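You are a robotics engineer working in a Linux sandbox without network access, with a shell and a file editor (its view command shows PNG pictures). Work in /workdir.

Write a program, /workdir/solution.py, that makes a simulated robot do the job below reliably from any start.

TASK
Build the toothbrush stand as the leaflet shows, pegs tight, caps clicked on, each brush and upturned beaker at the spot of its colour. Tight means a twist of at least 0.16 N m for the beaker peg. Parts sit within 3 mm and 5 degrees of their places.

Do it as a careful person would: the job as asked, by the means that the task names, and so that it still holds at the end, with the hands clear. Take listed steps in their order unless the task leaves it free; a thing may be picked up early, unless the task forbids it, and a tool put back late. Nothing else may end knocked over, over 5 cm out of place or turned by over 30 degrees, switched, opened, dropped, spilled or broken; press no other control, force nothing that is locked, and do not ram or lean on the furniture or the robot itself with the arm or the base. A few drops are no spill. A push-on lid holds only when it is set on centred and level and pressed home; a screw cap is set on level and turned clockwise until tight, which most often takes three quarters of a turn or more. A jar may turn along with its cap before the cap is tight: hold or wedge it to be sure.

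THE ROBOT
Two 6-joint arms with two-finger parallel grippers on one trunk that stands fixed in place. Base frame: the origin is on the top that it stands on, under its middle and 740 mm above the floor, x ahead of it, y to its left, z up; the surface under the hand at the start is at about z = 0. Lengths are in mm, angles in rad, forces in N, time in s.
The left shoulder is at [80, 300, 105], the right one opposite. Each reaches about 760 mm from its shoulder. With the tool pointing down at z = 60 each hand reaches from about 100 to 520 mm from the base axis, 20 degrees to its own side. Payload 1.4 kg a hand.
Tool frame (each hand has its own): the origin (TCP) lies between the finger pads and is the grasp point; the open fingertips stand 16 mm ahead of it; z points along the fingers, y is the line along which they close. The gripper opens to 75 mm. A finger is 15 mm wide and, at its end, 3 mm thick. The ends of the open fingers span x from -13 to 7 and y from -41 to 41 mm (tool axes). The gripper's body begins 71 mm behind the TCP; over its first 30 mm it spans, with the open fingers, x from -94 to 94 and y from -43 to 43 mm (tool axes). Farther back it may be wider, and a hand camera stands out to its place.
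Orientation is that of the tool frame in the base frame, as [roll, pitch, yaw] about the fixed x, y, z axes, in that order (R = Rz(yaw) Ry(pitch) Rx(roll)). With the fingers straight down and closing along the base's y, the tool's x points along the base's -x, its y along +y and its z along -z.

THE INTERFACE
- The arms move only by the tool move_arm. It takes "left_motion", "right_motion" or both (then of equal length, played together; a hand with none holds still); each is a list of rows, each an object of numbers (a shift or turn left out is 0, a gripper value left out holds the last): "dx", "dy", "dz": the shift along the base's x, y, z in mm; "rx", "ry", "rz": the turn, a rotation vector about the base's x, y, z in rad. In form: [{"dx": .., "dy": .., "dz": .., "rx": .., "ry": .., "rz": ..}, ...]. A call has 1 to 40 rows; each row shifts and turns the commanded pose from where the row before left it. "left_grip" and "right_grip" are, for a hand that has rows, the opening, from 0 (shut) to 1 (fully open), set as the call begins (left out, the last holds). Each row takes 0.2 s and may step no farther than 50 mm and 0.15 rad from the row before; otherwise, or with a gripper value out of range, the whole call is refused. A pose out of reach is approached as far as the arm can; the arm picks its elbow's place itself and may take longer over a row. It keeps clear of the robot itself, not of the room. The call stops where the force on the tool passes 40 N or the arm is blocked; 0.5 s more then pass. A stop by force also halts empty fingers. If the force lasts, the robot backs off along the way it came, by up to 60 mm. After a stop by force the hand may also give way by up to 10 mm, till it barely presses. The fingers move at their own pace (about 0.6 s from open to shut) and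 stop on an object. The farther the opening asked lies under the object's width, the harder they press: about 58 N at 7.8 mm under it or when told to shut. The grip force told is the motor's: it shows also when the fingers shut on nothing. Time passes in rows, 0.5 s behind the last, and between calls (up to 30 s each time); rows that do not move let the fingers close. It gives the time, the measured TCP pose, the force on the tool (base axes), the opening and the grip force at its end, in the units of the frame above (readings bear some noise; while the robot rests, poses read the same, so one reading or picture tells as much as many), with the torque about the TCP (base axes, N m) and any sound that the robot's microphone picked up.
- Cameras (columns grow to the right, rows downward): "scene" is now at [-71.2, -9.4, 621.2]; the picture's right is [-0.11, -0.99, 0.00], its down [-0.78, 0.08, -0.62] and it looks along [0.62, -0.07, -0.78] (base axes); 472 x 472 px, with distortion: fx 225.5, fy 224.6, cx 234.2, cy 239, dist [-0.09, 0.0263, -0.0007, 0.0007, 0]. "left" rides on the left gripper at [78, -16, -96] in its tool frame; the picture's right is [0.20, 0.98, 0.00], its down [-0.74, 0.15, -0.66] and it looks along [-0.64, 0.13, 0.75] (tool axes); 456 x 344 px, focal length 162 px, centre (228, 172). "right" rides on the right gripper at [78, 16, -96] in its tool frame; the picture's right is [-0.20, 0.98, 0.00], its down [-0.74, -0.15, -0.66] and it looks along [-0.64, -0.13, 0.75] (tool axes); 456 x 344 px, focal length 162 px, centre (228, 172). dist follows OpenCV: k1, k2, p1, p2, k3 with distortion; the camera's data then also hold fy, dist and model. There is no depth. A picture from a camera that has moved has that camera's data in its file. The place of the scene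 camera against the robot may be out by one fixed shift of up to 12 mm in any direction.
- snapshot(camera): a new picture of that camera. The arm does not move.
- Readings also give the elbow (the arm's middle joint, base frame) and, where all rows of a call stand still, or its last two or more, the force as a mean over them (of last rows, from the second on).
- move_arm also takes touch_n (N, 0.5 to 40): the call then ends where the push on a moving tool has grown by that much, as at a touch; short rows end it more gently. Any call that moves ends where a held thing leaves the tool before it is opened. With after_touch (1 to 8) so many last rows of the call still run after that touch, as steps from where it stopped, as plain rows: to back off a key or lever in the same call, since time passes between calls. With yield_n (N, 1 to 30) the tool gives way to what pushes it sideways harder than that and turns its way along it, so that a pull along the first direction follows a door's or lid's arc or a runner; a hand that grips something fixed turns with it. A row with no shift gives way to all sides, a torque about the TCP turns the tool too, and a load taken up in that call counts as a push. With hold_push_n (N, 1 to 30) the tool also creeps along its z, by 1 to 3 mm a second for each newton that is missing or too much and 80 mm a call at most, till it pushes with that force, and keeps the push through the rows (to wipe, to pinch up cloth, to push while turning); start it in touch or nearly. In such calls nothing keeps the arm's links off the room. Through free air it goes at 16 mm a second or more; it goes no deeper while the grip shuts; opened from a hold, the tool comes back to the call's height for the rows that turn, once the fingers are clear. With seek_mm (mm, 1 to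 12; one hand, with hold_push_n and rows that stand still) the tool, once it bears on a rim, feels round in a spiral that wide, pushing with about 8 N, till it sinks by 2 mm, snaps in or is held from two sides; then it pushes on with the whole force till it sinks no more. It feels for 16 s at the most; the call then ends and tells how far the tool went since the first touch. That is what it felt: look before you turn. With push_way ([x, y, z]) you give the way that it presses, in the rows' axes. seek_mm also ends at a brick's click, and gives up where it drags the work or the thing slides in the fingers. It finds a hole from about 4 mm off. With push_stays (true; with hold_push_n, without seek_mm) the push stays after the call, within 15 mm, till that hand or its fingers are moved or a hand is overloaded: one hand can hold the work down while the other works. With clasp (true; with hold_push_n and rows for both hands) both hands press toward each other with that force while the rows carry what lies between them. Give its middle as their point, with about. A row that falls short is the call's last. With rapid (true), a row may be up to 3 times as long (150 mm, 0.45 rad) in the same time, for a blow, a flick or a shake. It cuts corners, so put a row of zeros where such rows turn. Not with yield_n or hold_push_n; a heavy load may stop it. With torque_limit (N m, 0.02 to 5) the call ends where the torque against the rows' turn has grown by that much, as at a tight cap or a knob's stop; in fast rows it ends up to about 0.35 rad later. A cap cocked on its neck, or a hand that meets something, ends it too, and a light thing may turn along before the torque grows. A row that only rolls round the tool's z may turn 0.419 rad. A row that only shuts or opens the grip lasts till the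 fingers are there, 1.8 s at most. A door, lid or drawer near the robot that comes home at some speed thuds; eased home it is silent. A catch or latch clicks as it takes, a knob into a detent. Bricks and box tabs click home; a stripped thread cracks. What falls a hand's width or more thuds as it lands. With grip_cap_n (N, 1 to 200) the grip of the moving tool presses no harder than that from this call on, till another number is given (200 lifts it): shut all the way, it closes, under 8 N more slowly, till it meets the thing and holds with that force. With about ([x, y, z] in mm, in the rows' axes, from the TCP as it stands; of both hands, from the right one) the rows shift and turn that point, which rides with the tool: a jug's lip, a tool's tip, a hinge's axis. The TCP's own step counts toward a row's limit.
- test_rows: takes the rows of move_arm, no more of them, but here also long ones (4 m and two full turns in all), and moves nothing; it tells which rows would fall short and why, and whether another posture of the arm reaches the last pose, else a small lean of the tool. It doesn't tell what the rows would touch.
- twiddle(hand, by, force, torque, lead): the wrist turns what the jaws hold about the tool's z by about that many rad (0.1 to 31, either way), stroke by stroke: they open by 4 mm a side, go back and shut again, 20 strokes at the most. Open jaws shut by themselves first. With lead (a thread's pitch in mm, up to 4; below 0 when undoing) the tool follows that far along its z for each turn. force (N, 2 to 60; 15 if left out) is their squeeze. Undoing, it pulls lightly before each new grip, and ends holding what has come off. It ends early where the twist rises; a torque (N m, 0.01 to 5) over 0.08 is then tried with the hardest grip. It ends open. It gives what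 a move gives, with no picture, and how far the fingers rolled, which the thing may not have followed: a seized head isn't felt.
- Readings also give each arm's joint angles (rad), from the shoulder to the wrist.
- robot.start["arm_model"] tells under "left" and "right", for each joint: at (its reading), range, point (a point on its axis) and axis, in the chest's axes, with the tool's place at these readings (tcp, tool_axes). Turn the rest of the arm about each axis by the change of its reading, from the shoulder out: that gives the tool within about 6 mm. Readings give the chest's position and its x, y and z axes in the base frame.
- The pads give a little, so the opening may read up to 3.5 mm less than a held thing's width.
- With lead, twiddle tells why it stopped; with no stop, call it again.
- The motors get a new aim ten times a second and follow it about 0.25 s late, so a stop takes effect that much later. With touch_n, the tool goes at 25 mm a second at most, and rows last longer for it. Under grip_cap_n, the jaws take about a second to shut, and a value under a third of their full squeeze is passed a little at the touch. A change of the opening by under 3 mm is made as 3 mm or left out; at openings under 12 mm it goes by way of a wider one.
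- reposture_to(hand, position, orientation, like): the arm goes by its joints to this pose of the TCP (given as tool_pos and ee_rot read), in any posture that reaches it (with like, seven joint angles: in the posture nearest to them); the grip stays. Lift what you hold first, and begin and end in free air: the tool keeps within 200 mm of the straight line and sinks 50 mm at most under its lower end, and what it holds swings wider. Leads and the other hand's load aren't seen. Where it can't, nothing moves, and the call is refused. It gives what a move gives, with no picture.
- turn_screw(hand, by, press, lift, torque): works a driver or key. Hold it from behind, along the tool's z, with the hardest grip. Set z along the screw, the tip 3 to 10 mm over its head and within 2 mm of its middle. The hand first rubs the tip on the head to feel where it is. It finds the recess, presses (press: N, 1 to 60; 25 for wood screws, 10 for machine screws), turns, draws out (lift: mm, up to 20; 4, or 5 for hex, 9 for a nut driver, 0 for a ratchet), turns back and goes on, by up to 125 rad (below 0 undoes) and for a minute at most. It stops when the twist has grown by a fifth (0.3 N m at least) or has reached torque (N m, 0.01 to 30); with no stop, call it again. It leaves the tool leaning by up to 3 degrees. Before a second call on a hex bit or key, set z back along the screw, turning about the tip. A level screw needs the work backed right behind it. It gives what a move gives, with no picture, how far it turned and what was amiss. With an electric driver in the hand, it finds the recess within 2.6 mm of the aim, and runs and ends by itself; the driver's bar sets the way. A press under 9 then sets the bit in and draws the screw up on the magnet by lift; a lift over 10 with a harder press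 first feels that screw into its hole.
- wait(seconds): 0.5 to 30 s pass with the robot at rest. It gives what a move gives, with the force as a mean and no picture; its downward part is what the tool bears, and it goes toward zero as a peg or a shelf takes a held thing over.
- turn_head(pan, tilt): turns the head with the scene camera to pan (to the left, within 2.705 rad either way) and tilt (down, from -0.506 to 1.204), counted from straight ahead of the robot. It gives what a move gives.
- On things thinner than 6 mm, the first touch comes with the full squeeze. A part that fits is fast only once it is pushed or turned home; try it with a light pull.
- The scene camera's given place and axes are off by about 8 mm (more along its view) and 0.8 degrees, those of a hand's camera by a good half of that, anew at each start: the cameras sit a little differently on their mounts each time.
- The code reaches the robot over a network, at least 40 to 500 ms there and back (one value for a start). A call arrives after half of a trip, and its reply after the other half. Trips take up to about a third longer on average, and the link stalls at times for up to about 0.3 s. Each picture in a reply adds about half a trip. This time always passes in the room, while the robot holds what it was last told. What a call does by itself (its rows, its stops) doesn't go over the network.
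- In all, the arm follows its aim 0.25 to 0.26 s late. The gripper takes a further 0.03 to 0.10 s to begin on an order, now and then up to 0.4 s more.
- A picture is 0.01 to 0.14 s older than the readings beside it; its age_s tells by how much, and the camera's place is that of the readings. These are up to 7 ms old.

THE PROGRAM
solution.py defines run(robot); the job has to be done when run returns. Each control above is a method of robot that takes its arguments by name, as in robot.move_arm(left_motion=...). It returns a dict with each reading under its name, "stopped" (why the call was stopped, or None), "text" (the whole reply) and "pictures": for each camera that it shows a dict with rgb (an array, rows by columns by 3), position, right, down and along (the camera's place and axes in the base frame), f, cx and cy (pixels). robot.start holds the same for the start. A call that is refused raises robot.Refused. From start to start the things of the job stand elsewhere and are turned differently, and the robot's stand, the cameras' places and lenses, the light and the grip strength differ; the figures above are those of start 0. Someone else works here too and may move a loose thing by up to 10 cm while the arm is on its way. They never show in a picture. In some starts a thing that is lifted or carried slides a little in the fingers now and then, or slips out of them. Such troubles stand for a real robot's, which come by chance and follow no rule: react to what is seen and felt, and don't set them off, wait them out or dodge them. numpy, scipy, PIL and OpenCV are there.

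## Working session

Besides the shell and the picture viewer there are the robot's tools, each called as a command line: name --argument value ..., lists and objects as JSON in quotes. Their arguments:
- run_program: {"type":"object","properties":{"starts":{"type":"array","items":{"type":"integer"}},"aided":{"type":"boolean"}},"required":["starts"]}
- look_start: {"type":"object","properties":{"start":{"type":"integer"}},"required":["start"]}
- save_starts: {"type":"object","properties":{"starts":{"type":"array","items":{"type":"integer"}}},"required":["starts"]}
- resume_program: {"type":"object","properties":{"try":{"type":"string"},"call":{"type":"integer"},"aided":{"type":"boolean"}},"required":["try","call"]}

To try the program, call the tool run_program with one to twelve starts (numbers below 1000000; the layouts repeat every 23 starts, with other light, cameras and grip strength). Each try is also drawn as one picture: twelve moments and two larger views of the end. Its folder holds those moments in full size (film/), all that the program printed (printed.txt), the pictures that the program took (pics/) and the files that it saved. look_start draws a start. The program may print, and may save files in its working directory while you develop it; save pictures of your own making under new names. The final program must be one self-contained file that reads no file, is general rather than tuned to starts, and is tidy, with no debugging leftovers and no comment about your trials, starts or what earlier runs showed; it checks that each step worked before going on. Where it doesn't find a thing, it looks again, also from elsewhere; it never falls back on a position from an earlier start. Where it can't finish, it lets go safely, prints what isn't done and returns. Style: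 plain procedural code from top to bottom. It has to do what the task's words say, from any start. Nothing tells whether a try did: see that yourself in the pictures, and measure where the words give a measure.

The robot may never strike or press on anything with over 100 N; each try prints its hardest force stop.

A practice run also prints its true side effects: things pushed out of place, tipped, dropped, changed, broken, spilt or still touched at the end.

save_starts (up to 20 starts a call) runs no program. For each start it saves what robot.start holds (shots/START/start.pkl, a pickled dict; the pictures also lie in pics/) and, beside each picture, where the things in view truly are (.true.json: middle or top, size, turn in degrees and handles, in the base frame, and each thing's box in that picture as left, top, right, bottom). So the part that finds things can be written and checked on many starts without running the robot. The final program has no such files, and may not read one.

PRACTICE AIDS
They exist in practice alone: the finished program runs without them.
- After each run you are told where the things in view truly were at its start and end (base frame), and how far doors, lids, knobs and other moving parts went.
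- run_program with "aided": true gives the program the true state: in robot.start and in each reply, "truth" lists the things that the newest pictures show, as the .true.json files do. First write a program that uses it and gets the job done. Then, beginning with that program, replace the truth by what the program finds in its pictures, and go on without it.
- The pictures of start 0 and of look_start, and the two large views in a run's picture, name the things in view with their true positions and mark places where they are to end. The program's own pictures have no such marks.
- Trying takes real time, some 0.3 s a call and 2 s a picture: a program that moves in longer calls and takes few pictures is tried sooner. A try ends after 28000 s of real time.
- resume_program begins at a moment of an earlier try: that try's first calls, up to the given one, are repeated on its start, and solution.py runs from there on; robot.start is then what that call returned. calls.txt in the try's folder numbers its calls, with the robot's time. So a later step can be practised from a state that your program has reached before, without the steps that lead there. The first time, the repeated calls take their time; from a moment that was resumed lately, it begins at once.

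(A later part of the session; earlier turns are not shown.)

View /workdir/v/a.png

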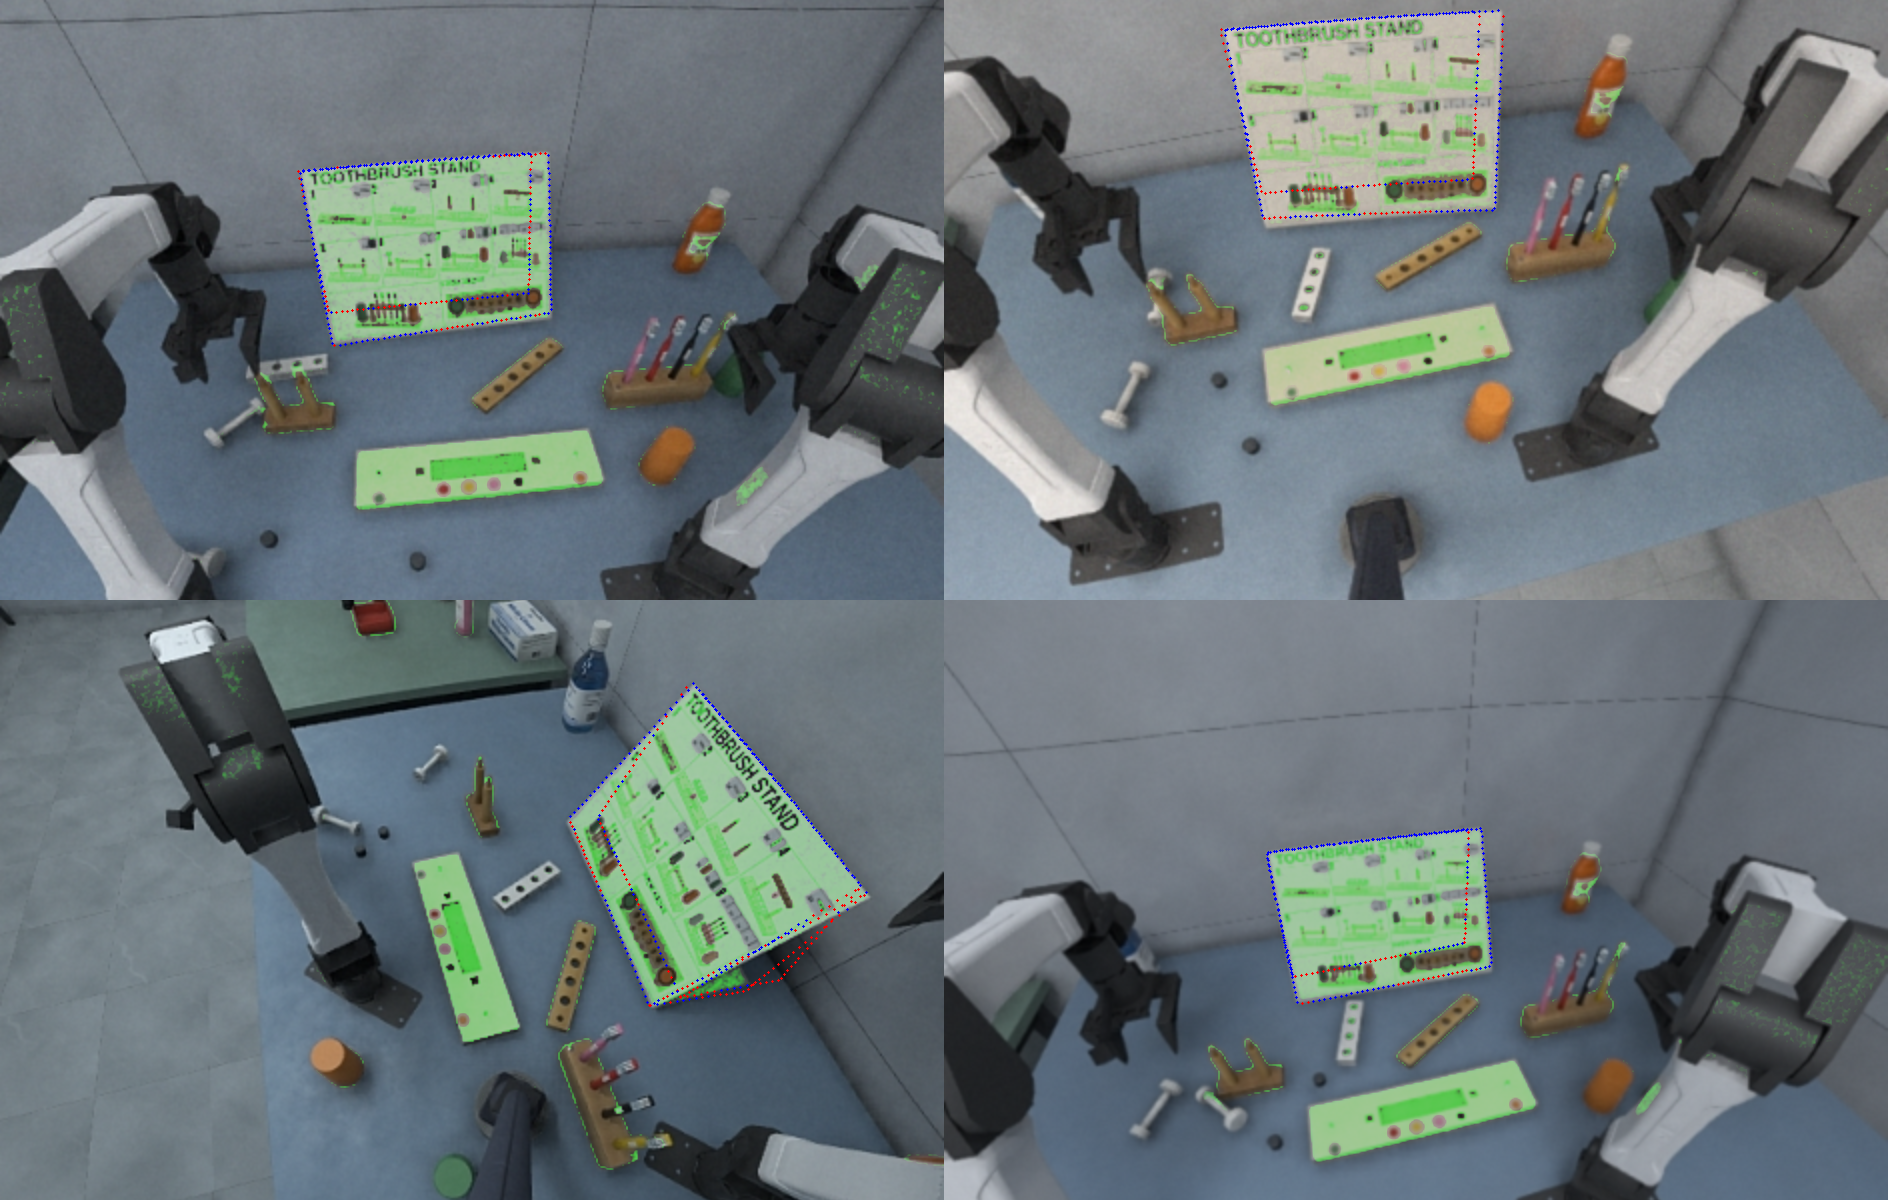

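```bash
cd /workdir; export OMP_NUM_THREADS=1; cat > dev/ed.py <<'EOF'
def sub(f,a,b):
    f='/workdir/src/'+f if '/' not in f else f
    s=open(f).read(); assert s.count(a)==1,(f,s.count(a),a); open(f,'w').write(s.replace(a,b))
EOF
cd dev; python - <<'EOF'
from ed import sub
sub('b_parts.py','''LEAFLET = [loft(*[[(x, -96, 0), (x, 22, 265), (x, 96, 0)] for x in (-210, 210)])]''',
'''LEAFLET = [loft(*[[(x, -96, 0), (x, 38, 265), (x, -93, 0)] for x in (-210, 210)], "smooth"),
           loft(*[[(x, -90, 0), (x, 38, 250), (x, 96, 0)] for x in (-150, 150)], "blind")]''')
sub('b_parts.py','''def kind(solids, symmetry, rests, spacing=9.0):
    return Bag(solids=solids, symmetry=symmetry, rests=rests, points=surface_points(solids, spacing))''',
'''def kind(solids, symmetry, rests, spacing=9.0, coarse=1):
    return Bag(solids=solids, symmetry=symmetry, rests=rests, coarse=coarse,
               points=surface_points(solids[:1] if coarse > 1 else solids, spacing))''')
sub('b_parts.py','kind(LEAFLET, 1, [shift()], 40)','kind(LEAFLET, 1, [shift()], 40, 15)')
sub('f_find.py','''def track(thing, view, coarse=1):
    """Looks for a thing where it is expected. True if seen, False if it is not there, None if it is out of sight."""
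    pose, slopes = expected(thing, view)
''','''def track(thing, view):
    """Looks for a thing where it is expected. True if seen, False if it is not there, None if it is out of sight."""
    pose, slopes = expected(thing, view)
''')
sub('f_find.py','2 * coarse * MODEL_ERROR','2 * thing.coarse * MODEL_ERROR')
sub('f_find.py','fit(view, scenery, thing, pose, root, coarse)','fit(view, scenery, thing, pose, root)')
sub('e_vision.py','def fit(view, scenery, thing, pose, root, coarse=1):','def fit(view, scenery, thing, pose, root):')
sub('e_vision.py','np.diag(coarse * MODEL_ERROR)','np.diag(thing.coarse * MODEL_ERROR)')
sub('e_vision.py','pose=np.eye(4), slot=None)','pose=np.eye(4), slot=None, coarse=3)')
sub('i_survey.py','track(view.hands[arm.side], view, 3)','track(view.hands[arm.side], view)')
sub('y_setup.py','points=kind.points, holder=None','points=kind.points, coarse=kind.coarse, holder=None')
sub('f_find.py','''    return cv2.pointPolygonTest(world.table, (float(point[0]), float(point[1])), True) > -30''',
'''    """Whether a point is on the table and about within reach."""
    return cv2.pointPolygonTest(world.table, (float(point[0]), float(point[1])), True) > -10 \\
        and min(norm(point[:2] - arm.shoulder[:2, 3]) for arm in world.arms) < 720''')
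sub('f_find.py','doubt_of(pose, 3 + size / 25, 1, 0.015, 0.1, middle)','doubt_of(pose, 3 + size / 20, thing.coarse, 0.015, 0.1, middle)')
sub('i_survey.py','''    reach = np.min([norm(grid - arm.shoulder[:3, 3], axis=1) for arm in world.arms], 0)
    return np.array([point for point in grid[reach < 680] if over_table(point)])''','''    return np.array([point for point in grid if over_table(point)])''')
sub('/workdir/dev/t1.py','m.track(h,v,3)','m.track(h,v)')
EOF
cd ..; python dev/t1.py all;  python dev/t6.py 0,6,10,28 cap
```

```text
0 2.1  1:0.91 1:0.88 no-brush* no-brush* no-peg* no-cap*
1 1.8  1:0.93 1:0.86 no-brush* no-brush* no-beaker* no-peg*
2 2.1  1:0.91 1:0.93 no-leaflet no-brush* no-brush* no-cap*
3 1.8  1:0.92 1:0.90 no-brush* no-brush* no-beaker* no-peg* no-cap*
4 2.0  1:0.87 1:0.88 no-brush* no-brush* no-peg* no-cap* no-cap*
5 1.9  1:0.92 1:0.90 no-brush* no-brush*
6 2.0  1:0.86 1:0.94 no-leaflet* no-brush* no-brush* no-brush* no-beaker* no-cap* no-cap*
7 1.8  1:0.90 1:0.91 no-brush* no-brush* no-brush* no-beaker* no-peg no-cap* no-cap*
8 1.7  1:0.91 1:0.91 no-brush* no-brush* no-brush* no-cap*
9 1.9  1:0.92 1:0.91 no-leaflet* no-brush* no-brush* no-peg* no-cap* no-cap*
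10 2.3  1:0.92 1:0.93 no-leaflet BAD-post[345. 206.  64.] BAD-post[344. 149.  64.] no-brush* no-brush* BAD-brush[ 328. -392.   97.] no-brush* no-bridge* no-dish* no-beaker* BAD-beaker[ 165. -392.   43.] BAD-peg[325. 337.  16.] BAD-peg[303. 227.  16.] no-cap* no-cap*
11 1.6  1:0.89 1:0.93 no-brush* no-brush* no-brush* no-brush* no-peg* no-cap* no-cap*
12 1.7  1:0.89 1:0.92 no-brush* no-brush* no-cap*
13 1.9  1:0.90 False:0.50 BAD-leaflet[ 643. -103.  133.] no-brush*
14 1.7  1:0.89 1:0.89 no-brush* no-brush* no-brush* no-beaker* no-cap* no-cap*
15 2.2  1:0.86 1:0.89 no-leaflet no-post* no-brush* no-brush* BAD-peg[378. 652.  16.] no-peg* no-cap* no-cap*
16 1.9  1:0.93 1:0.93 no-brush* no-brush*
17 1.9  1:0.93 1:0.93 no-brush* no-brush*
18 2.1  1:0.92 False:0.59 no-brush* no-brush* no-beaker*
19 1.5  1:0.91 1:0.90 no-brush* no-brush* no-beaker* no-beaker* no-peg no-cap* no-cap*
20 1.9  1:0.92 1:0.91 BAD-leaflet[585. -31. 133.] no-brush* no-brush* no-beaker*
21 1.6  1:0.92 1:0.92 no-brush* no-brush* no-beaker* no-cap* no-cap*
22 1.9  1:0.94 1:0.90 no-leaflet* no-post* no-brush* no-brush* no-brush* no-cap* no-cap*
23 1.6  1:0.91 1:0.91 no-brush* no-brush* no-brush* no-peg* no-cap* no-cap*
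24 1.8  1:0.94 1:0.91 no-brush* no-brush* no-brush* no-beaker* BAD-peg[234. 401.  16.] no-cap* no-cap*
25 2.0  1:0.92 1:0.92 no-brush* no-brush* no-cap*
26 1.9  1:0.90 1:0.92 no-brush* no-beaker* no-peg*
27 1.8  1:0.90 1:0.93 no-brush* no-brush* no-peg* no-cap*
28 1.7  1:0.91 1:0.87 no-brush* no-cap* no-cap*
29 1.9  1:0.94 1:0.90 no-brush* no-brush* no-brush* no-beaker* no-peg* no-cap* no-cap*
30 1.9  1:0.92 1:0.95 BAD-leaflet[578.  -2. 133.] no-brush* no-brush* no-brush* no-beaker* no-peg
31 1.8  1:0.92 1:0.90 no-brush*
32 2.0  1:0.86 1:0.92 no-leaflet* no-brush* no-brush* no-cap* no-cap*
33 1.9  1:0.93 1:0.93 no-brush* no-brush* no-brush* no-brush* no-dish* no-beaker* no-cap*
34 1.6  1:0.92 1:0.92 no-brush* no-brush* no-peg* no-cap*
35 1.9  1:0.92 1:0.93 no-brush* no-brush* no-brush* no-cap*
36 2.1  1:0.92 False:0.58 BAD-leaflet[ 638. -110.  133.] no-brush* no-brush*
37 1.7  1:0.90 1:0.93 no-brush* no-brush* no-beaker*
38 1.8  1:0.91 1:0.80 no-leaflet no-holder no-post* no-post* no-brush* no-brush* no-peg* no-peg* no-cap* no-cap*
39 1.6  1:0.93 1:0.94 BAD-leaflet[573. -61. 133.] no-brush* no-brush* no-brush* no-brush* no-cap* no-cap*
0 [ 758. -309.    0.] -95.0 (np.float64(0.58), np.int64(7), 1.0, np.float64(2.2))
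0 [727. 545.   0.] 105.0 (np.float64(0.62), np.int64(5), 0.69, np.float64(1.5))
0 [562. 400.   0.] 100.0 (np.float64(0.56), np.int64(5), 0.81, np.float64(1.8))
0 [529. 481.   0.] -120.0 None
0 [351. 285.   0.] -30.0 (np.float64(0.58), np.int64(7), 1.0, np.float64(1.0))
0 [ 168. -735.    0.] 130.0 None
0 [256. 652.   0.] -55.0 None
0 [107.  34.   0.] -70.0 (np.float64(1.0), np.int64(12), 1.0, np.float64(0.7))
0 [-45. -38.   0.] 180.0 None
6 [697. 312.   0.] -15.0 (np.float64(0.5), np.int64(6), 1.0, np.float64(1.8))
6 [606. 547.   0.] 180.0 (np.float64(0.42), np.int64(5), 1.0, np.float64(1.5))
6 [549. 510.   0.] 80.0 (np.float64(0.33), np.int64(3), 0.75, np.float64(0.8))
6 [134. 307.   0.] -130.0 None
6 [-83. -31.   0.] 130.0 (np.float64(0.5), np.int64(4), 0.56, np.float64(1.0))
10 [633. 601.   0.] 110.0 (np.float64(0.5), np.int64(6), 1.0, np.float64(1.2))
10 [570. 410.   0.] 65.0 (np.float64(0.8), np.int64(8), 0.88, np.float64(1.4))
10 [540. 507.   0.] 50.0 (np.float64(0.44), np.int64(4), 0.81, np.float64(0.9))
10 [473. 324.   0.] -95.0 (np.float64(0.45), np.int64(5), 0.88, np.float64(0.5))
10 [466. 458.   0.] -155.0 (np.float64(0.58), np.int64(7), 1.0, np.float64(1.1))
10 [313. 201.   0.] -110.0 (np.float64(0.75), np.int64(9), 1.0, np.float64(1.3))
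28 [141. 319.   0.] 85.0 None
```

View /workdir/v/a.png

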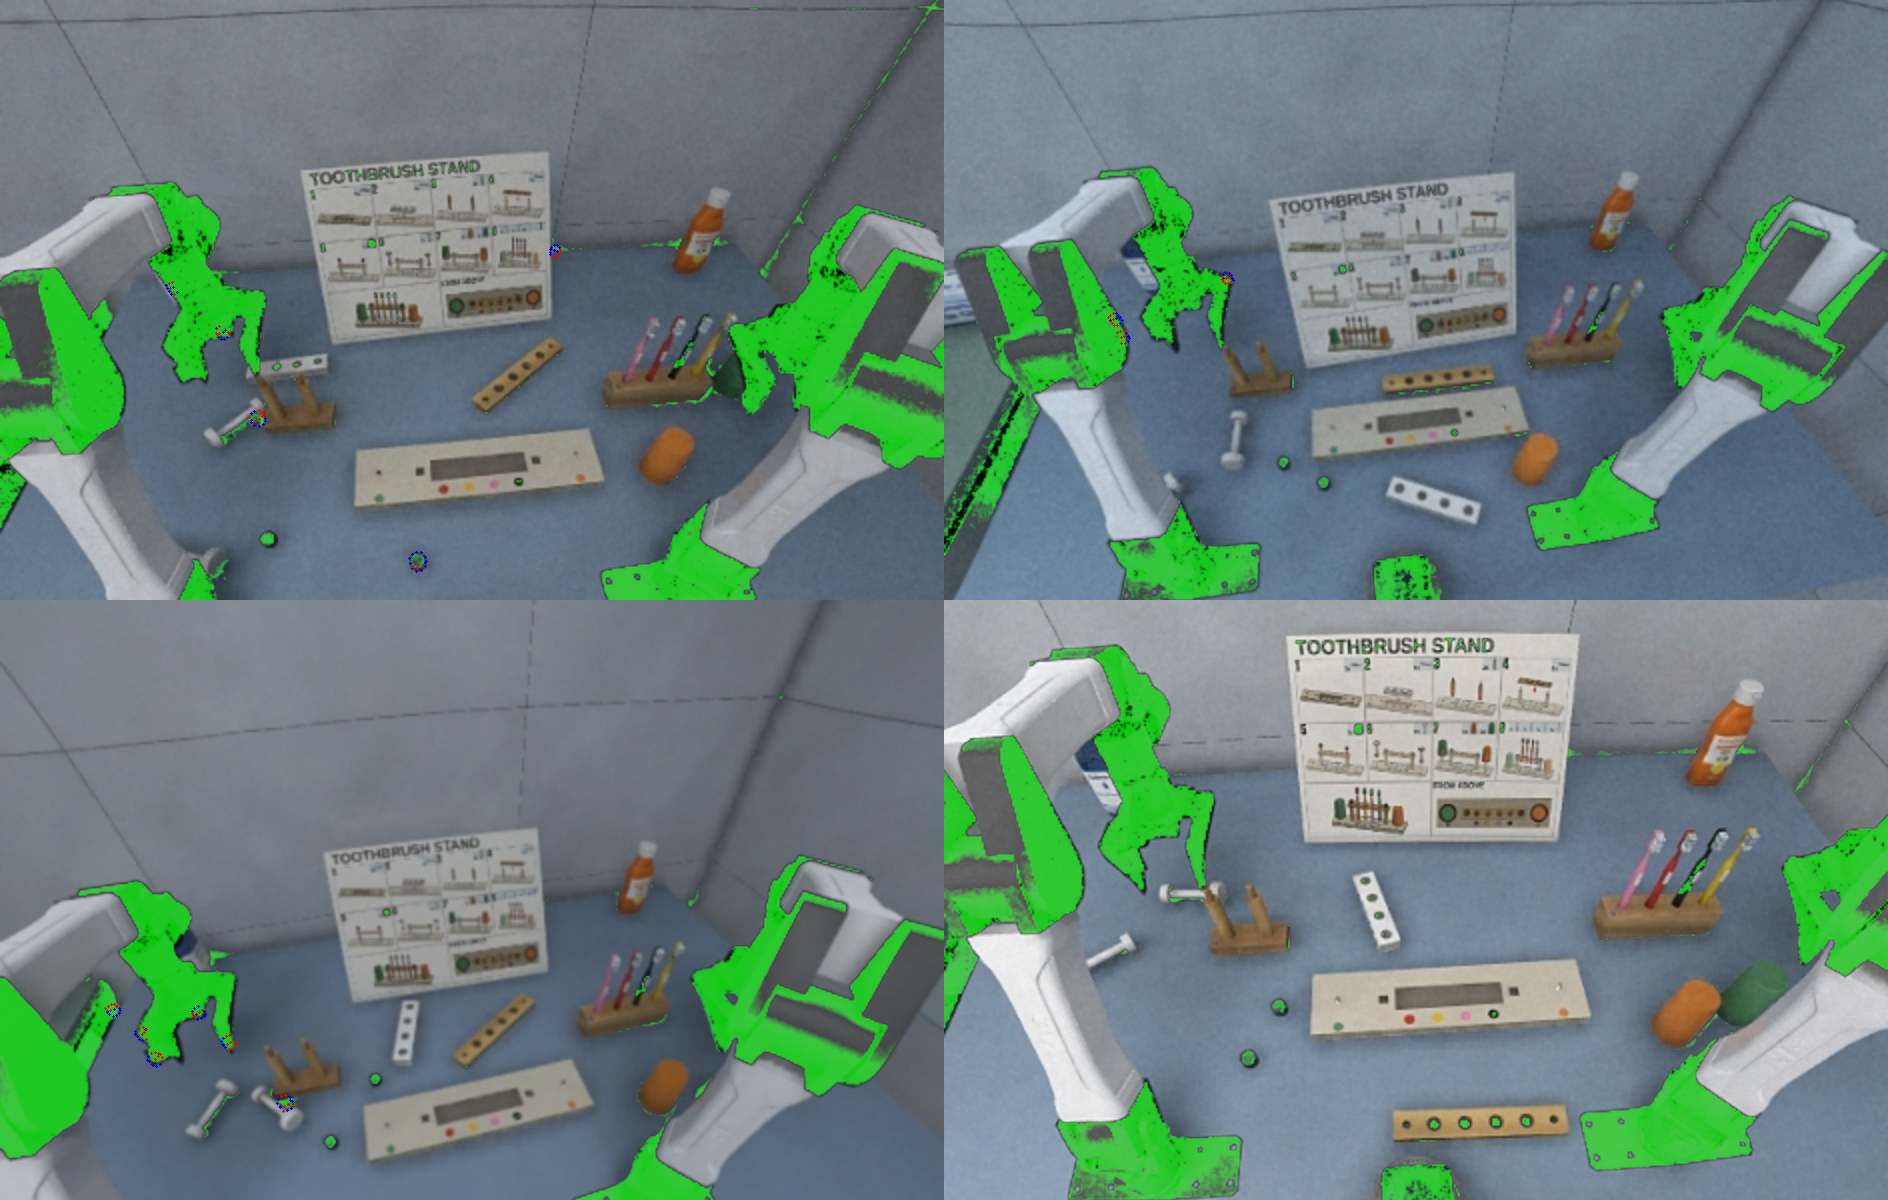

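```bash
cd /workdir/dev; export OMP_NUM_THREADS=1; python - <<'EOF'
from ed import sub
sub('b_parts.py','"dark": [(0.08, 0.35), (-0.06, 0.06), (-4.0, -0.6)]','"dark": [(-0.1, 0.45), (-0.1, 0.1), (-4.0, -0.62)]')
sub('f_find.py','centre + 0.85 * (points','centre + 0.8 * (points')
sub('i_survey.py','''    return try_guesses(thing, view, list(guesses(thing, view, unexplained(view, stage(view)), thing.kind.rests)))''',
'''    poses = guesses(thing, view, unexplained(view, stage(view)), thing.kind.rests)
    return try_guesses(thing, view, [pose for pose in poses if thing.name != "leaflet" or pose[:2, Y] @ pose[:2, 3] > 0])''')
sub('y_setup.py','[8, 8, 10, 0.013, 0.013, 0.013]','[10, 10, 12, 0.02, 0.02, 0.02]')
sub('e_vision.py','np.diag(thing.coarse * MODEL_ERROR)','np.diag((thing.coarse + 2 * (not view.arm)) * MODEL_ERROR)')
sub('/workdir/dev/t1.py',"p=m.carry(t.pose,(t.points.max(0)+t.points.min(0))/2)","p=m.carry(t.pose,(t.points.max(0)+t.points.min(0))/2*[1,t.name!='leaflet',1])")
EOF
cd ..; python dev/t1.py all | sed 's/no-brush\*//g'; python dev/t6.py 2,6,9,22 leaflet
```

```text
0 2.5  1:0.90 1:0.90   no-peg*
1 1.9  1:0.93 1:0.86   no-beaker* no-peg*
2 2.1  1:0.92 1:0.93  
3 1.7  1:0.92 1:0.91   no-beaker* no-peg*
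4 1.8  1:0.87 1:0.88   no-peg* no-cap*
5 1.8  1:0.92 1:0.90  
6 2.0  1:0.90 1:0.94 no-leaflet*   BAD-brush[ 359. -366.   97.] no-beaker* no-peg*
7 2.0  1:0.90 1:0.91 no-leaflet*   no-beaker* no-peg
8 1.8  1:0.90 1:0.91  
9 2.2  1:0.92 1:0.91 no-leaflet*  no-peg* no-cap* no-cap*
10 2.4  1:0.93 1:0.93 no-leaflet BAD-post[340. 204.  64.] BAD-post[339. 147.  64.]   BAD-brush[ 320. -353.   97.] BAD-brush[ 321. -432.   97.] no-bridge* no-dish* no-beaker* no-beaker* BAD-peg[299. 226.  16.] BAD-peg[322. 336.  16.] BAD-cap[314.  59.   9.] BAD-cap[220. 138.   9.]
11 1.5  1:0.89 1:0.93    no-peg*
12 1.8  1:0.89 1:0.92  
13 1.9  1:0.90 False:0.51 no-rack    
14 2.0  1:0.88 1:0.90   no-beaker*
15 2.4  1:0.86 1:0.90 no-leaflet no-post* no-post*   no-peg* no-peg* no-cap* no-cap*
16 2.0  1:0.93 1:0.92  
17 2.0  1:0.93 1:0.93  
18 2.3  1:0.92 1:0.61   no-beaker*
19 1.4  1:0.91 1:0.90    no-beaker* no-beaker* no-peg no-cap*
20 2.0  1:0.92 1:0.91   no-beaker*
21 1.6  1:0.91 1:0.92   no-beaker*
22 2.0  1:0.94 1:0.89 no-leaflet* no-holder no-post* no-post*   
23 1.9  1:0.91 1:0.91   no-beaker* no-peg*
24 1.9  1:0.94 1:0.91   no-beaker* no-peg*
25 2.0  1:0.92 1:0.92   BAD-brush[ 368. -352.   97.]
26 1.8  1:0.90 1:0.92  no-beaker* no-peg*
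27 1.7  1:0.90 1:0.93 no-leaflet  no-peg* no-cap*
28 1.6  1:0.91 1:0.87
29 1.9  1:0.94 1:0.89   no-beaker* no-peg*
30 1.9  1:0.92 1:0.95    no-beaker* no-peg
31 1.9  1:0.92 1:0.90
32 2.0  1:0.86 1:0.92 no-leaflet* no-peg* no-cap* no-cap*
33 1.8  1:0.93 1:0.92 no-holder no-post* no-post*    no-dish* no-beaker*
34 1.7  1:0.92 1:0.93    no-peg*
35 1.8  1:0.93 1:0.92   
36 2.3  1:0.93 False:0.58 no-leaflet* no-rack    
37 2.0  1:0.91 1:0.93   no-beaker*
38 1.8  1:0.91 1:0.80 no-leaflet no-post* no-post*   no-peg* no-peg* no-cap* no-cap*
39 1.9  1:0.93 1:0.94 no-leaflet*   
2 [566. -54.   0.] 85.0 (np.float64(0.43), np.int64(37), 0.69, np.float64(3.9))
2 [624. -42.   0.] -95.0 (np.float64(1.0), np.int64(150), 1.0, np.float64(4.1))
6 [ 536. -125.    0.] 130.0 (np.float64(0.81), np.int64(61), 0.68, np.float64(7.1))
6 [551. -60.   0.] -50.0 (np.float64(0.99), np.int64(145), 1.0, np.float64(7.2))
9 [444. -19.   0.] 10.0 (np.float64(0.48), np.int64(31), 0.63, np.float64(1.2))
9 [ 439. -121.    0.] -170.0 (np.float64(0.72), np.int64(89), 0.96, np.float64(8.9))
22 [563. -30.   0.] -130.0 (np.float64(1.0), np.int64(142), 1.0, np.float64(4.7))
22 [605. -40.   0.] 50.0 (np.float64(0.72), np.int64(42), 0.54, np.float64(2.1))
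```

View /workdir/v/a.png

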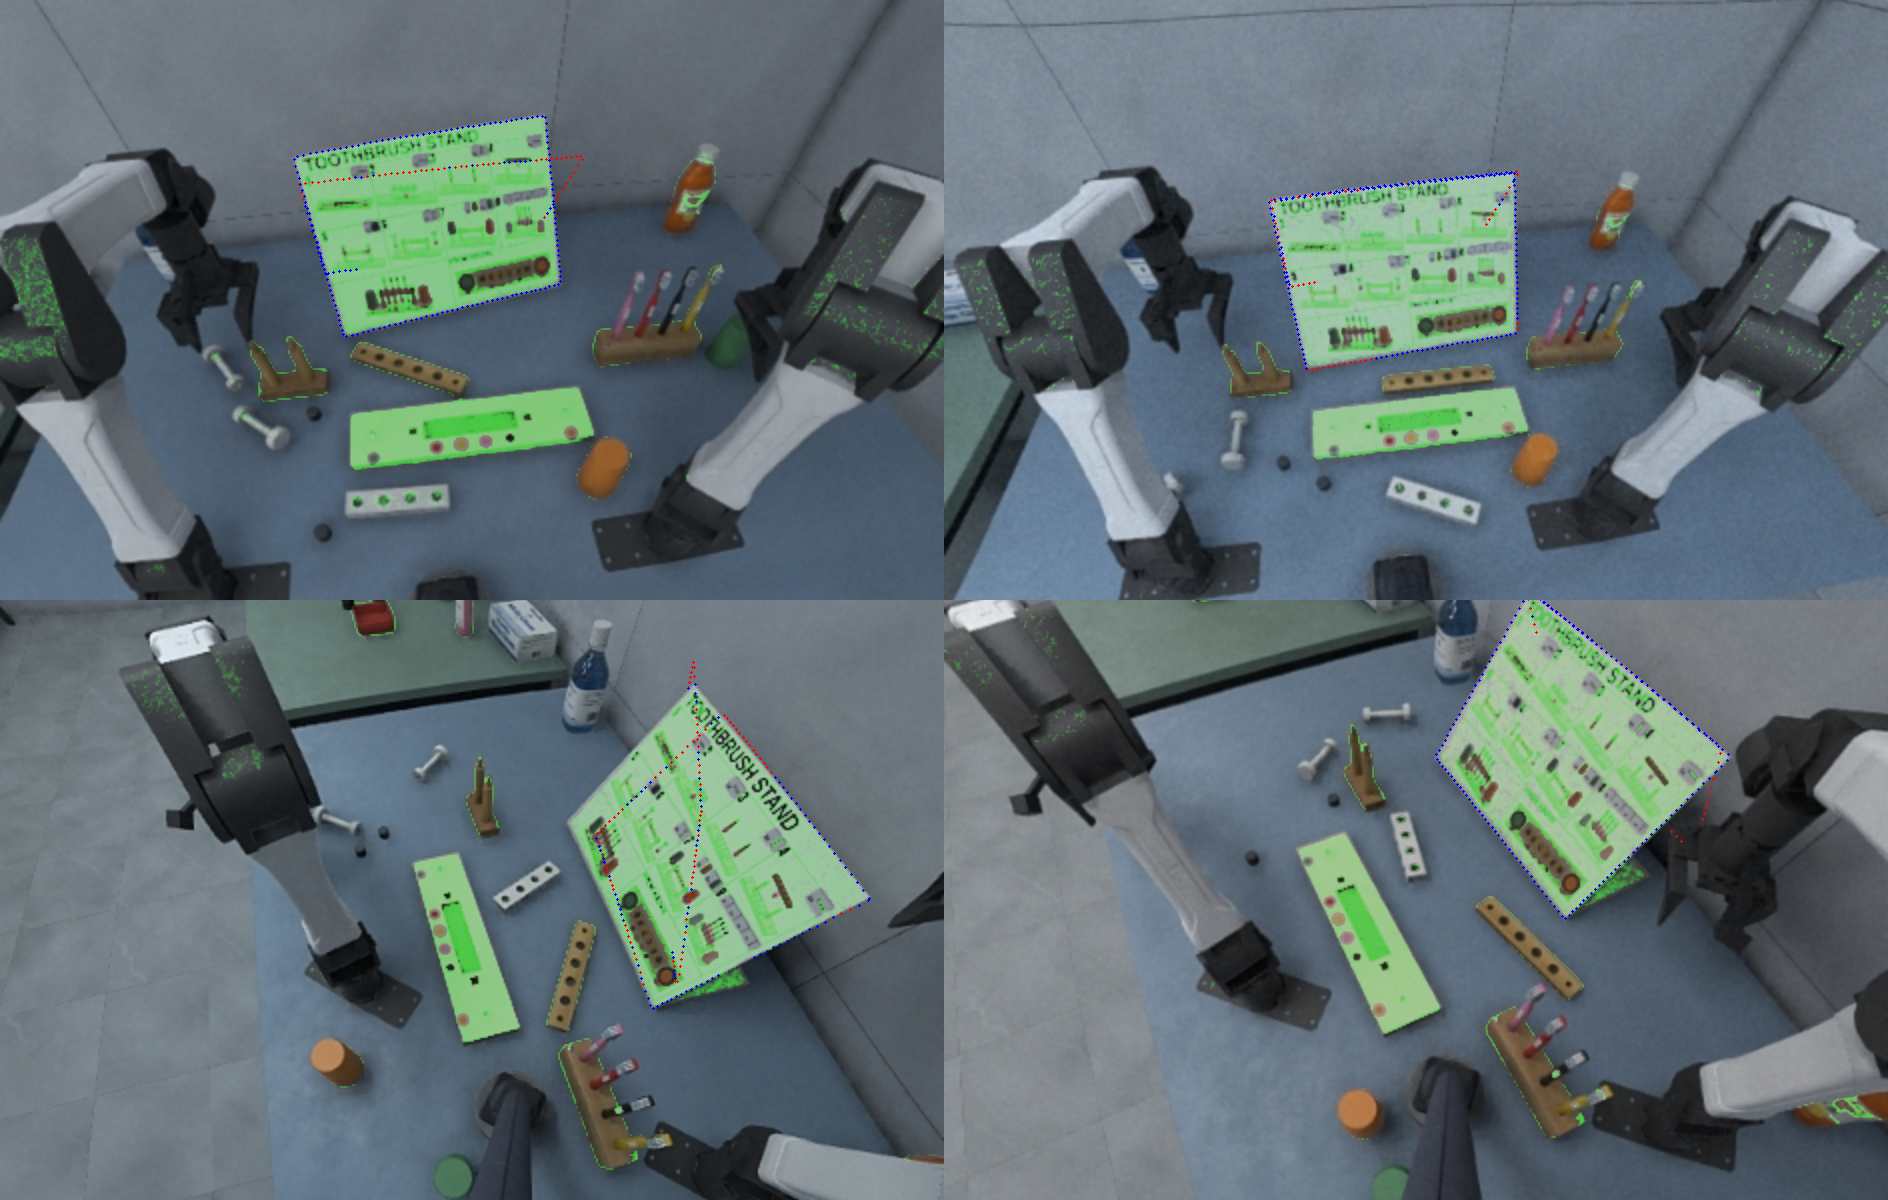

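```bash
cd /workdir/dev; export OMP_NUM_THREADS=1; python - <<'EOF'
from ed import sub
s=open('/workdir/src/f_find.py').read()
a=s.index('def guesses');b=s.index('def map_table')
s=s[:a]+'''def guesses(thing, view, free, rests):
    """For each patch of a thing's paint and each way it can rest, the poses on the table that fill the patch best."""
    to_eye, size = inv(eye_of(view)[0]), np.sort(np.ptp(thing.points, axis=0))
    mask = cv2.morphologyEx(((likeness(view, thing.paint) > 0.5) & free).astype(np.uint8), cv2.MORPH_OPEN, np.ones((2, 2)))
    mask = binary_fill_holes(cv2.morphologyEx(mask, cv2.MORPH_CLOSE, np.ones((3, 3))))
    evidence = np.pad((2 * np.float32(mask) - free)[1:-1, 1:-1], 1)
    _, _, stats, middles = cv2.connectedComponentsWithStats(mask.astype(np.uint8))
    yaws = np.arange(72) * PI / 36
    for area, middle in zip(stats[1:, 4], middles[1:]):
        for rest in rests:
            points = carry(rest, thing.points)
            centre = points.mean(0)
            spot = on_level(view, middle, centre[2])
            if not over_table(spot) or not 0.12 < area * (carry(to_eye, spot)[2] / view.focal[0]) ** 2 / size[1:].prod() < 4:
                continue
            slides = RANDOM.normal(size=(2, 80, 72)) * size[2] * np.linspace(0, 0.2, 80)[:, None]
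            poses = shift(spot[0] + slides[0], spot[1] + slides[1]) @ turn(Z, yaws) @ shift(*-centre[:2])
            spokes = (points - centre)[::1 + len(points) // 40]
            inner, outer = (lookup(evidence, pixels_of(view, carry(to_eye @ poses.reshape(-1, 4, 4), centre + scale * spokes)))
                            .reshape(80, 72, -1) for scale in (0.85, 1.2))
            scores = np.where(inner.mean(2) > 0.1, np.minimum(inner, 1).mean(2) - 0.3 * (outer > 0.5).mean(2), -np.inf)
            period = 2 * PI / (thing.kind.symmetry if rest[2, 2] > 0.9 else 1)
            for _ in range(3):
                k = np.unravel_index(scores.argmax(), scores.shape)
                if scores[k] > -np.inf:
                    yield poses[k] @ rest
                scores[:, np.abs((yaws - yaws[k[1]] + period / 2) % period - period / 2) < 0.5] = -np.inf


'''+s[b:]
s=s.replace('np.pad((2 * np.float32(mask) - free)[1:-1, 1:-1], 1)','np.pad(np.float32(np.where(mask, 1, -1 * free))[1:-1, 1:-1], 1)').replace('np.minimum(inner, 1).mean(2)','inner.mean(2)')
open('/workdir/src/f_find.py','w').write(s)
sub('a_geometry.py','from scipy.sparse','from scipy.ndimage import binary_fill_holes\nfrom scipy.sparse')
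sub('i_survey.py','if fixture.pose is None or foot.pose is None:','if fixture.pose is None or not view.arm or norm(fixture.pose[:3, 3] - eye_of(view)[0][:3, 3]) > 420:')
EOF
cd ..; python dev/t1.py all | sed 's/no-brush\*\?//g;s/no-post\*\?//g'
cat > dev/an9.py <<'EOF'
from h import *
m=load()
for s in (0,3,8,11):
    L=pickle.load(open(f'runs/006_start{s}/log.pkl','rb'))
    for h,sg in(('left',-1),('right',1)):
        base=m.shift(60,-300*sg,105);D=[];T=[]
        for e in L:
            if e[0]=='go' and e[1]==h and not e[4]['stopped']:
                r=e[4];tool=m.pose_in(r,h);q=m.solve(base,tool);a=m.solve(base,e[2]);F=m.chain(base,q)
                f=np.array(r[h+'_force']);t=np.array(r[h+'_wrist_torque'])
                T.append([F[k][:3,m.AXES[k]]@(t+np.cross(tool[:3,3]-F[k][:3,3],f)/1000) for k in range(6)]);D.append(a-q)
        D=np.array(D);T=np.array(T);k=(D*T).sum(0)/(D*D).sum(0)
        print(s,h,len(D),k,'res mrad',(T/k-D).std(0)*1e3)
print(r['text'])
EOF
python dev/an9.py
```

```text
0 3.8  1:0.90 1:0.90       no-beaker* no-peg*
1 2.4  1:0.93 1:0.86       no-beaker* no-peg*
2 3.2  1:0.92 1:0.93      
3 2.8  1:0.92 1:0.91       no-beaker* no-peg*
4 2.7  1:0.87 1:0.88       no-peg* no-cap*
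5 2.9  1:0.92 1:0.90       no-peg*
6 2.8  1:0.90 1:0.94       no-bridge* no-beaker*
7 2.7  1:0.90 1:0.91       no-beaker* no-peg no-cap*
8 2.7  1:0.90 1:0.91      
9 2.8  1:0.92 1:0.91 no-leaflet*       no-beaker* no-peg* no-cap* no-cap*
10 4.0  1:0.93 1:0.93       no-bridge* no-dish* no-beaker* no-beaker* BAD-cap[319.  56.   9.] BAD-cap[225. 135.   9.]
11 2.2  1:0.89 1:0.93       no-beaker* no-peg* no-cap*
12 2.5  1:0.89 1:0.92      
13 2.8  1:0.90 False:0.51      
14 2.5  1:0.88 1:0.90       no-bridge* no-beaker*
15 3.7  1:0.86 1:0.90 no-leaflet       BAD-peg[386. 663.  16.] no-peg* no-cap* no-cap*
16 3.1  1:0.93 1:0.92      
17 2.8  1:0.93 1:0.93      
18 3.4  1:0.92 1:0.61       no-beaker*
19 2.1  1:0.91 1:0.90       no-beaker* no-beaker* no-peg no-cap* no-cap*
20 3.1  1:0.92 1:0.91       no-beaker*
21 2.5  1:0.91 1:0.92       no-beaker*
22 2.9  1:0.94 1:0.89 no-leaflet*       no-cap* no-cap*
23 2.7  1:0.91 1:0.91       no-peg*
24 2.3  1:0.94 1:0.91       no-beaker* no-peg* no-cap* no-cap*
25 3.3  1:0.92 1:0.92      
26 2.9  1:0.90 1:0.92       no-beaker* no-peg*
27 2.6  1:0.90 1:0.93       no-peg* no-cap* no-cap*
28 2.2  1:0.91 1:0.87      
29 2.9  1:0.94 1:0.89       no-beaker*
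30 2.5  1:0.92 1:0.95       no-beaker* no-peg
31 2.8  1:0.92 1:0.90      
32 3.2  1:0.86 1:0.92 no-leaflet*       no-peg* no-cap* no-cap*
33 2.8  1:0.93 1:0.92 no-holder       no-dish* no-beaker*
34 2.4  1:0.92 1:0.93       no-peg*
35 2.5  1:0.93 1:0.92      
36 3.5  1:0.93 False:0.58      
37 2.4  1:0.91 1:0.93       no-beaker* no-cap*
38 2.4  1:0.91 1:0.80 no-leaflet       no-peg* no-peg* no-cap* no-cap*
39 2.4  1:0.93 1:0.94      
0 left 63 [-20.96  23.91 -79.67  31.68   0.33  -2.59] res mrad [ 13.89  19.11   7.3   26.25 453.28  41.53]
0 right 63 [-21.86  17.97 -70.07  11.84   7.5   -2.74] res mrad [11.28 20.36  5.44 53.69 24.79 33.43]
3 left 63 [-22.32  21.07 -82.42  22.75   1.7   -2.99] res mrad [13.16 24.57  7.71 39.84 69.58 34.31]
3 right 63 [-21.42  21.95 -75.06  18.69   2.98  -1.76] res mrad [ 9.39 16.67  5.55 34.75 55.07 62.83]
8 left 63 [-36.3   24.67 -77.79  32.42   1.19  -1.53] res mrad [ 7.15 14.44  7.85 22.67 86.48 50.  ]
8 right 63 [-26.66  24.7  -61.4   11.09   2.59  -1.72] res mrad [ 8.67 13.5   6.52 57.38 77.78 43.22]
11 left 63 [-25.72  26.62 -81.74  26.96  -0.84  -2.37] res mrad [  9.68  16.04   6.87  30.25 126.1   41.83]
11 right 63 [-19.84  23.91 -73.9   15.01   0.74  -1.99] res mrad [ 13.43  13.98   6.83  47.08 192.12  41.56]
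time_s: 223.6
left_tool_pos: [281.3, 299.8, 300.3]
left_ee_rot: [-3.14, 0.908, -3.135]
left_force: [0.4, -0.4, -0.5]
left_wrist_torque: [0.0, -0.04, 0.04]
left_finger_gap: 75.0
left_grasp_force: 0.1
left_joint angles: [0.003, -0.62, 0.0, 1.726, 1.127, 1.578, 0.007]
left_elbow: [-73.0, 300.0, 320.1]
right_tool_pos: [277.5, -297.9, 297.9]
right_ee_rot: [-3.136, 0.885, -3.113]
right_force: [0.2, 1.2, 0.8]
right_wrist_torque: [-0.01, 0.08, 0.05]
right_finger_gap: 74.5
right_grasp_force: 0.0
right_joint angles: [0.002, -0.616, 0.0, 1.721, 1.152, 1.555, -0.017]
right_elbow: [-72.0, -300.1, 321.0]
right joints allow a turn about the tool's z of: [2.269, -2.269]
chest position: [0.2, -0.1, 105.0]
chest axes: [[1.0, 0.0, 0.0], [0.0, 1.0, 0.0], [0.0, 0.0, 1.0]]
head pan, tilt: [-0.103, 1.129]
```

```bash
cd /workdir; export OMP_NUM_THREADS=1; python dev/t6.py 9,15,22,38 leaflet; python dev/t1.py 15,33,10,14; grep -o '"name": "beaker peg", "centre": [^]]*' shots/15/pics/*.true.json
```

```text
9 [435. -80.   0.] -135.0 (np.float64(1.0), np.int64(140), 1.0, np.float64(4.6))
9 [518. -96.   0.] 40.0 (np.float64(0.78), np.int64(54), 0.66, np.float64(5.3))
9 [440.   1.   0.] 0.0 (np.float64(0.38), np.int64(29), 0.69, np.float64(3.0))
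15 [535. -25.   0.] -140.0 (np.float64(0.99), np.int64(136), 1.0, np.float64(4.4))
15 [527.  35.   0.] 0.0 (np.float64(0.44), np.int64(39), 0.8, np.float64(4.3))
15 [617. -29.   0.] 40.0 (np.float64(0.64), np.int64(38), 0.55, np.float64(1.5))
22 [547.  -2.   0.] -135.0 (np.float64(1.0), np.int64(142), 1.0, np.float64(4.3))
22 [620. -12.   0.] 45.0 (np.float64(0.63), np.int64(42), 0.62, np.float64(1.9))
22 [573.  80.   0.] 0.0 (np.float64(0.48), np.int64(45), 0.85, np.float64(4.7))
38 [546. -32.   0.] -140.0 (np.float64(1.0), np.int64(138), 1.0, np.float64(4.5))
38 [514. -28.   0.] 30.0 (np.float64(0.37), np.int64(24), 0.6, np.float64(2.4))
38 [504.   6.   0.] 0.0 (np.float64(0.41), np.int64(34), 0.75, np.float64(3.9))
15 3.8  1:0.86 1:0.90 no-leaflet no-post* no-post* no-brush* no-brush* no-brush* no-brush* BAD-peg[386. 663.  16.] no-peg* no-cap* no-cap*
33 2.9  1:0.93 1:0.92 no-holder no-post* no-post* no-brush* no-brush* no-brush* no-brush* no-dish* no-beaker*
10 4.2  1:0.93 1:0.93 no-post* no-post* no-brush* no-brush* no-brush* no-brush* no-bridge* no-dish* no-beaker* no-beaker* BAD-cap[319.  56.   9.] BAD-cap[225. 135.   9.]
14 2.6  1:0.88 1:0.90 no-post* no-post* no-brush* no-brush* no-brush* no-brush* no-bridge* no-beaker*
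shots/15/pics/000_left.true.json:"name": "beaker peg", "centre": [360.0, 496.0, 16.0
shots/15/pics/000_left.true.json:"name": "beaker peg", "centre": [597.0, 338.0, 16.0
shots/15/pics/000_right.true.json:"name": "beaker peg", "centre": [360.0, 496.0, 16.0
shots/15/pics/000_right.true.json:"name": "beaker peg", "centre": [597.0, 338.0, 16.0
shots/15/pics/000_scene.true.json:"name": "beaker peg", "centre": [360.0, 496.0, 16.0
shots/15/pics/000_scene.true.json:"name": "beaker peg", "centre": [597.0, 338.0, 16.0
```

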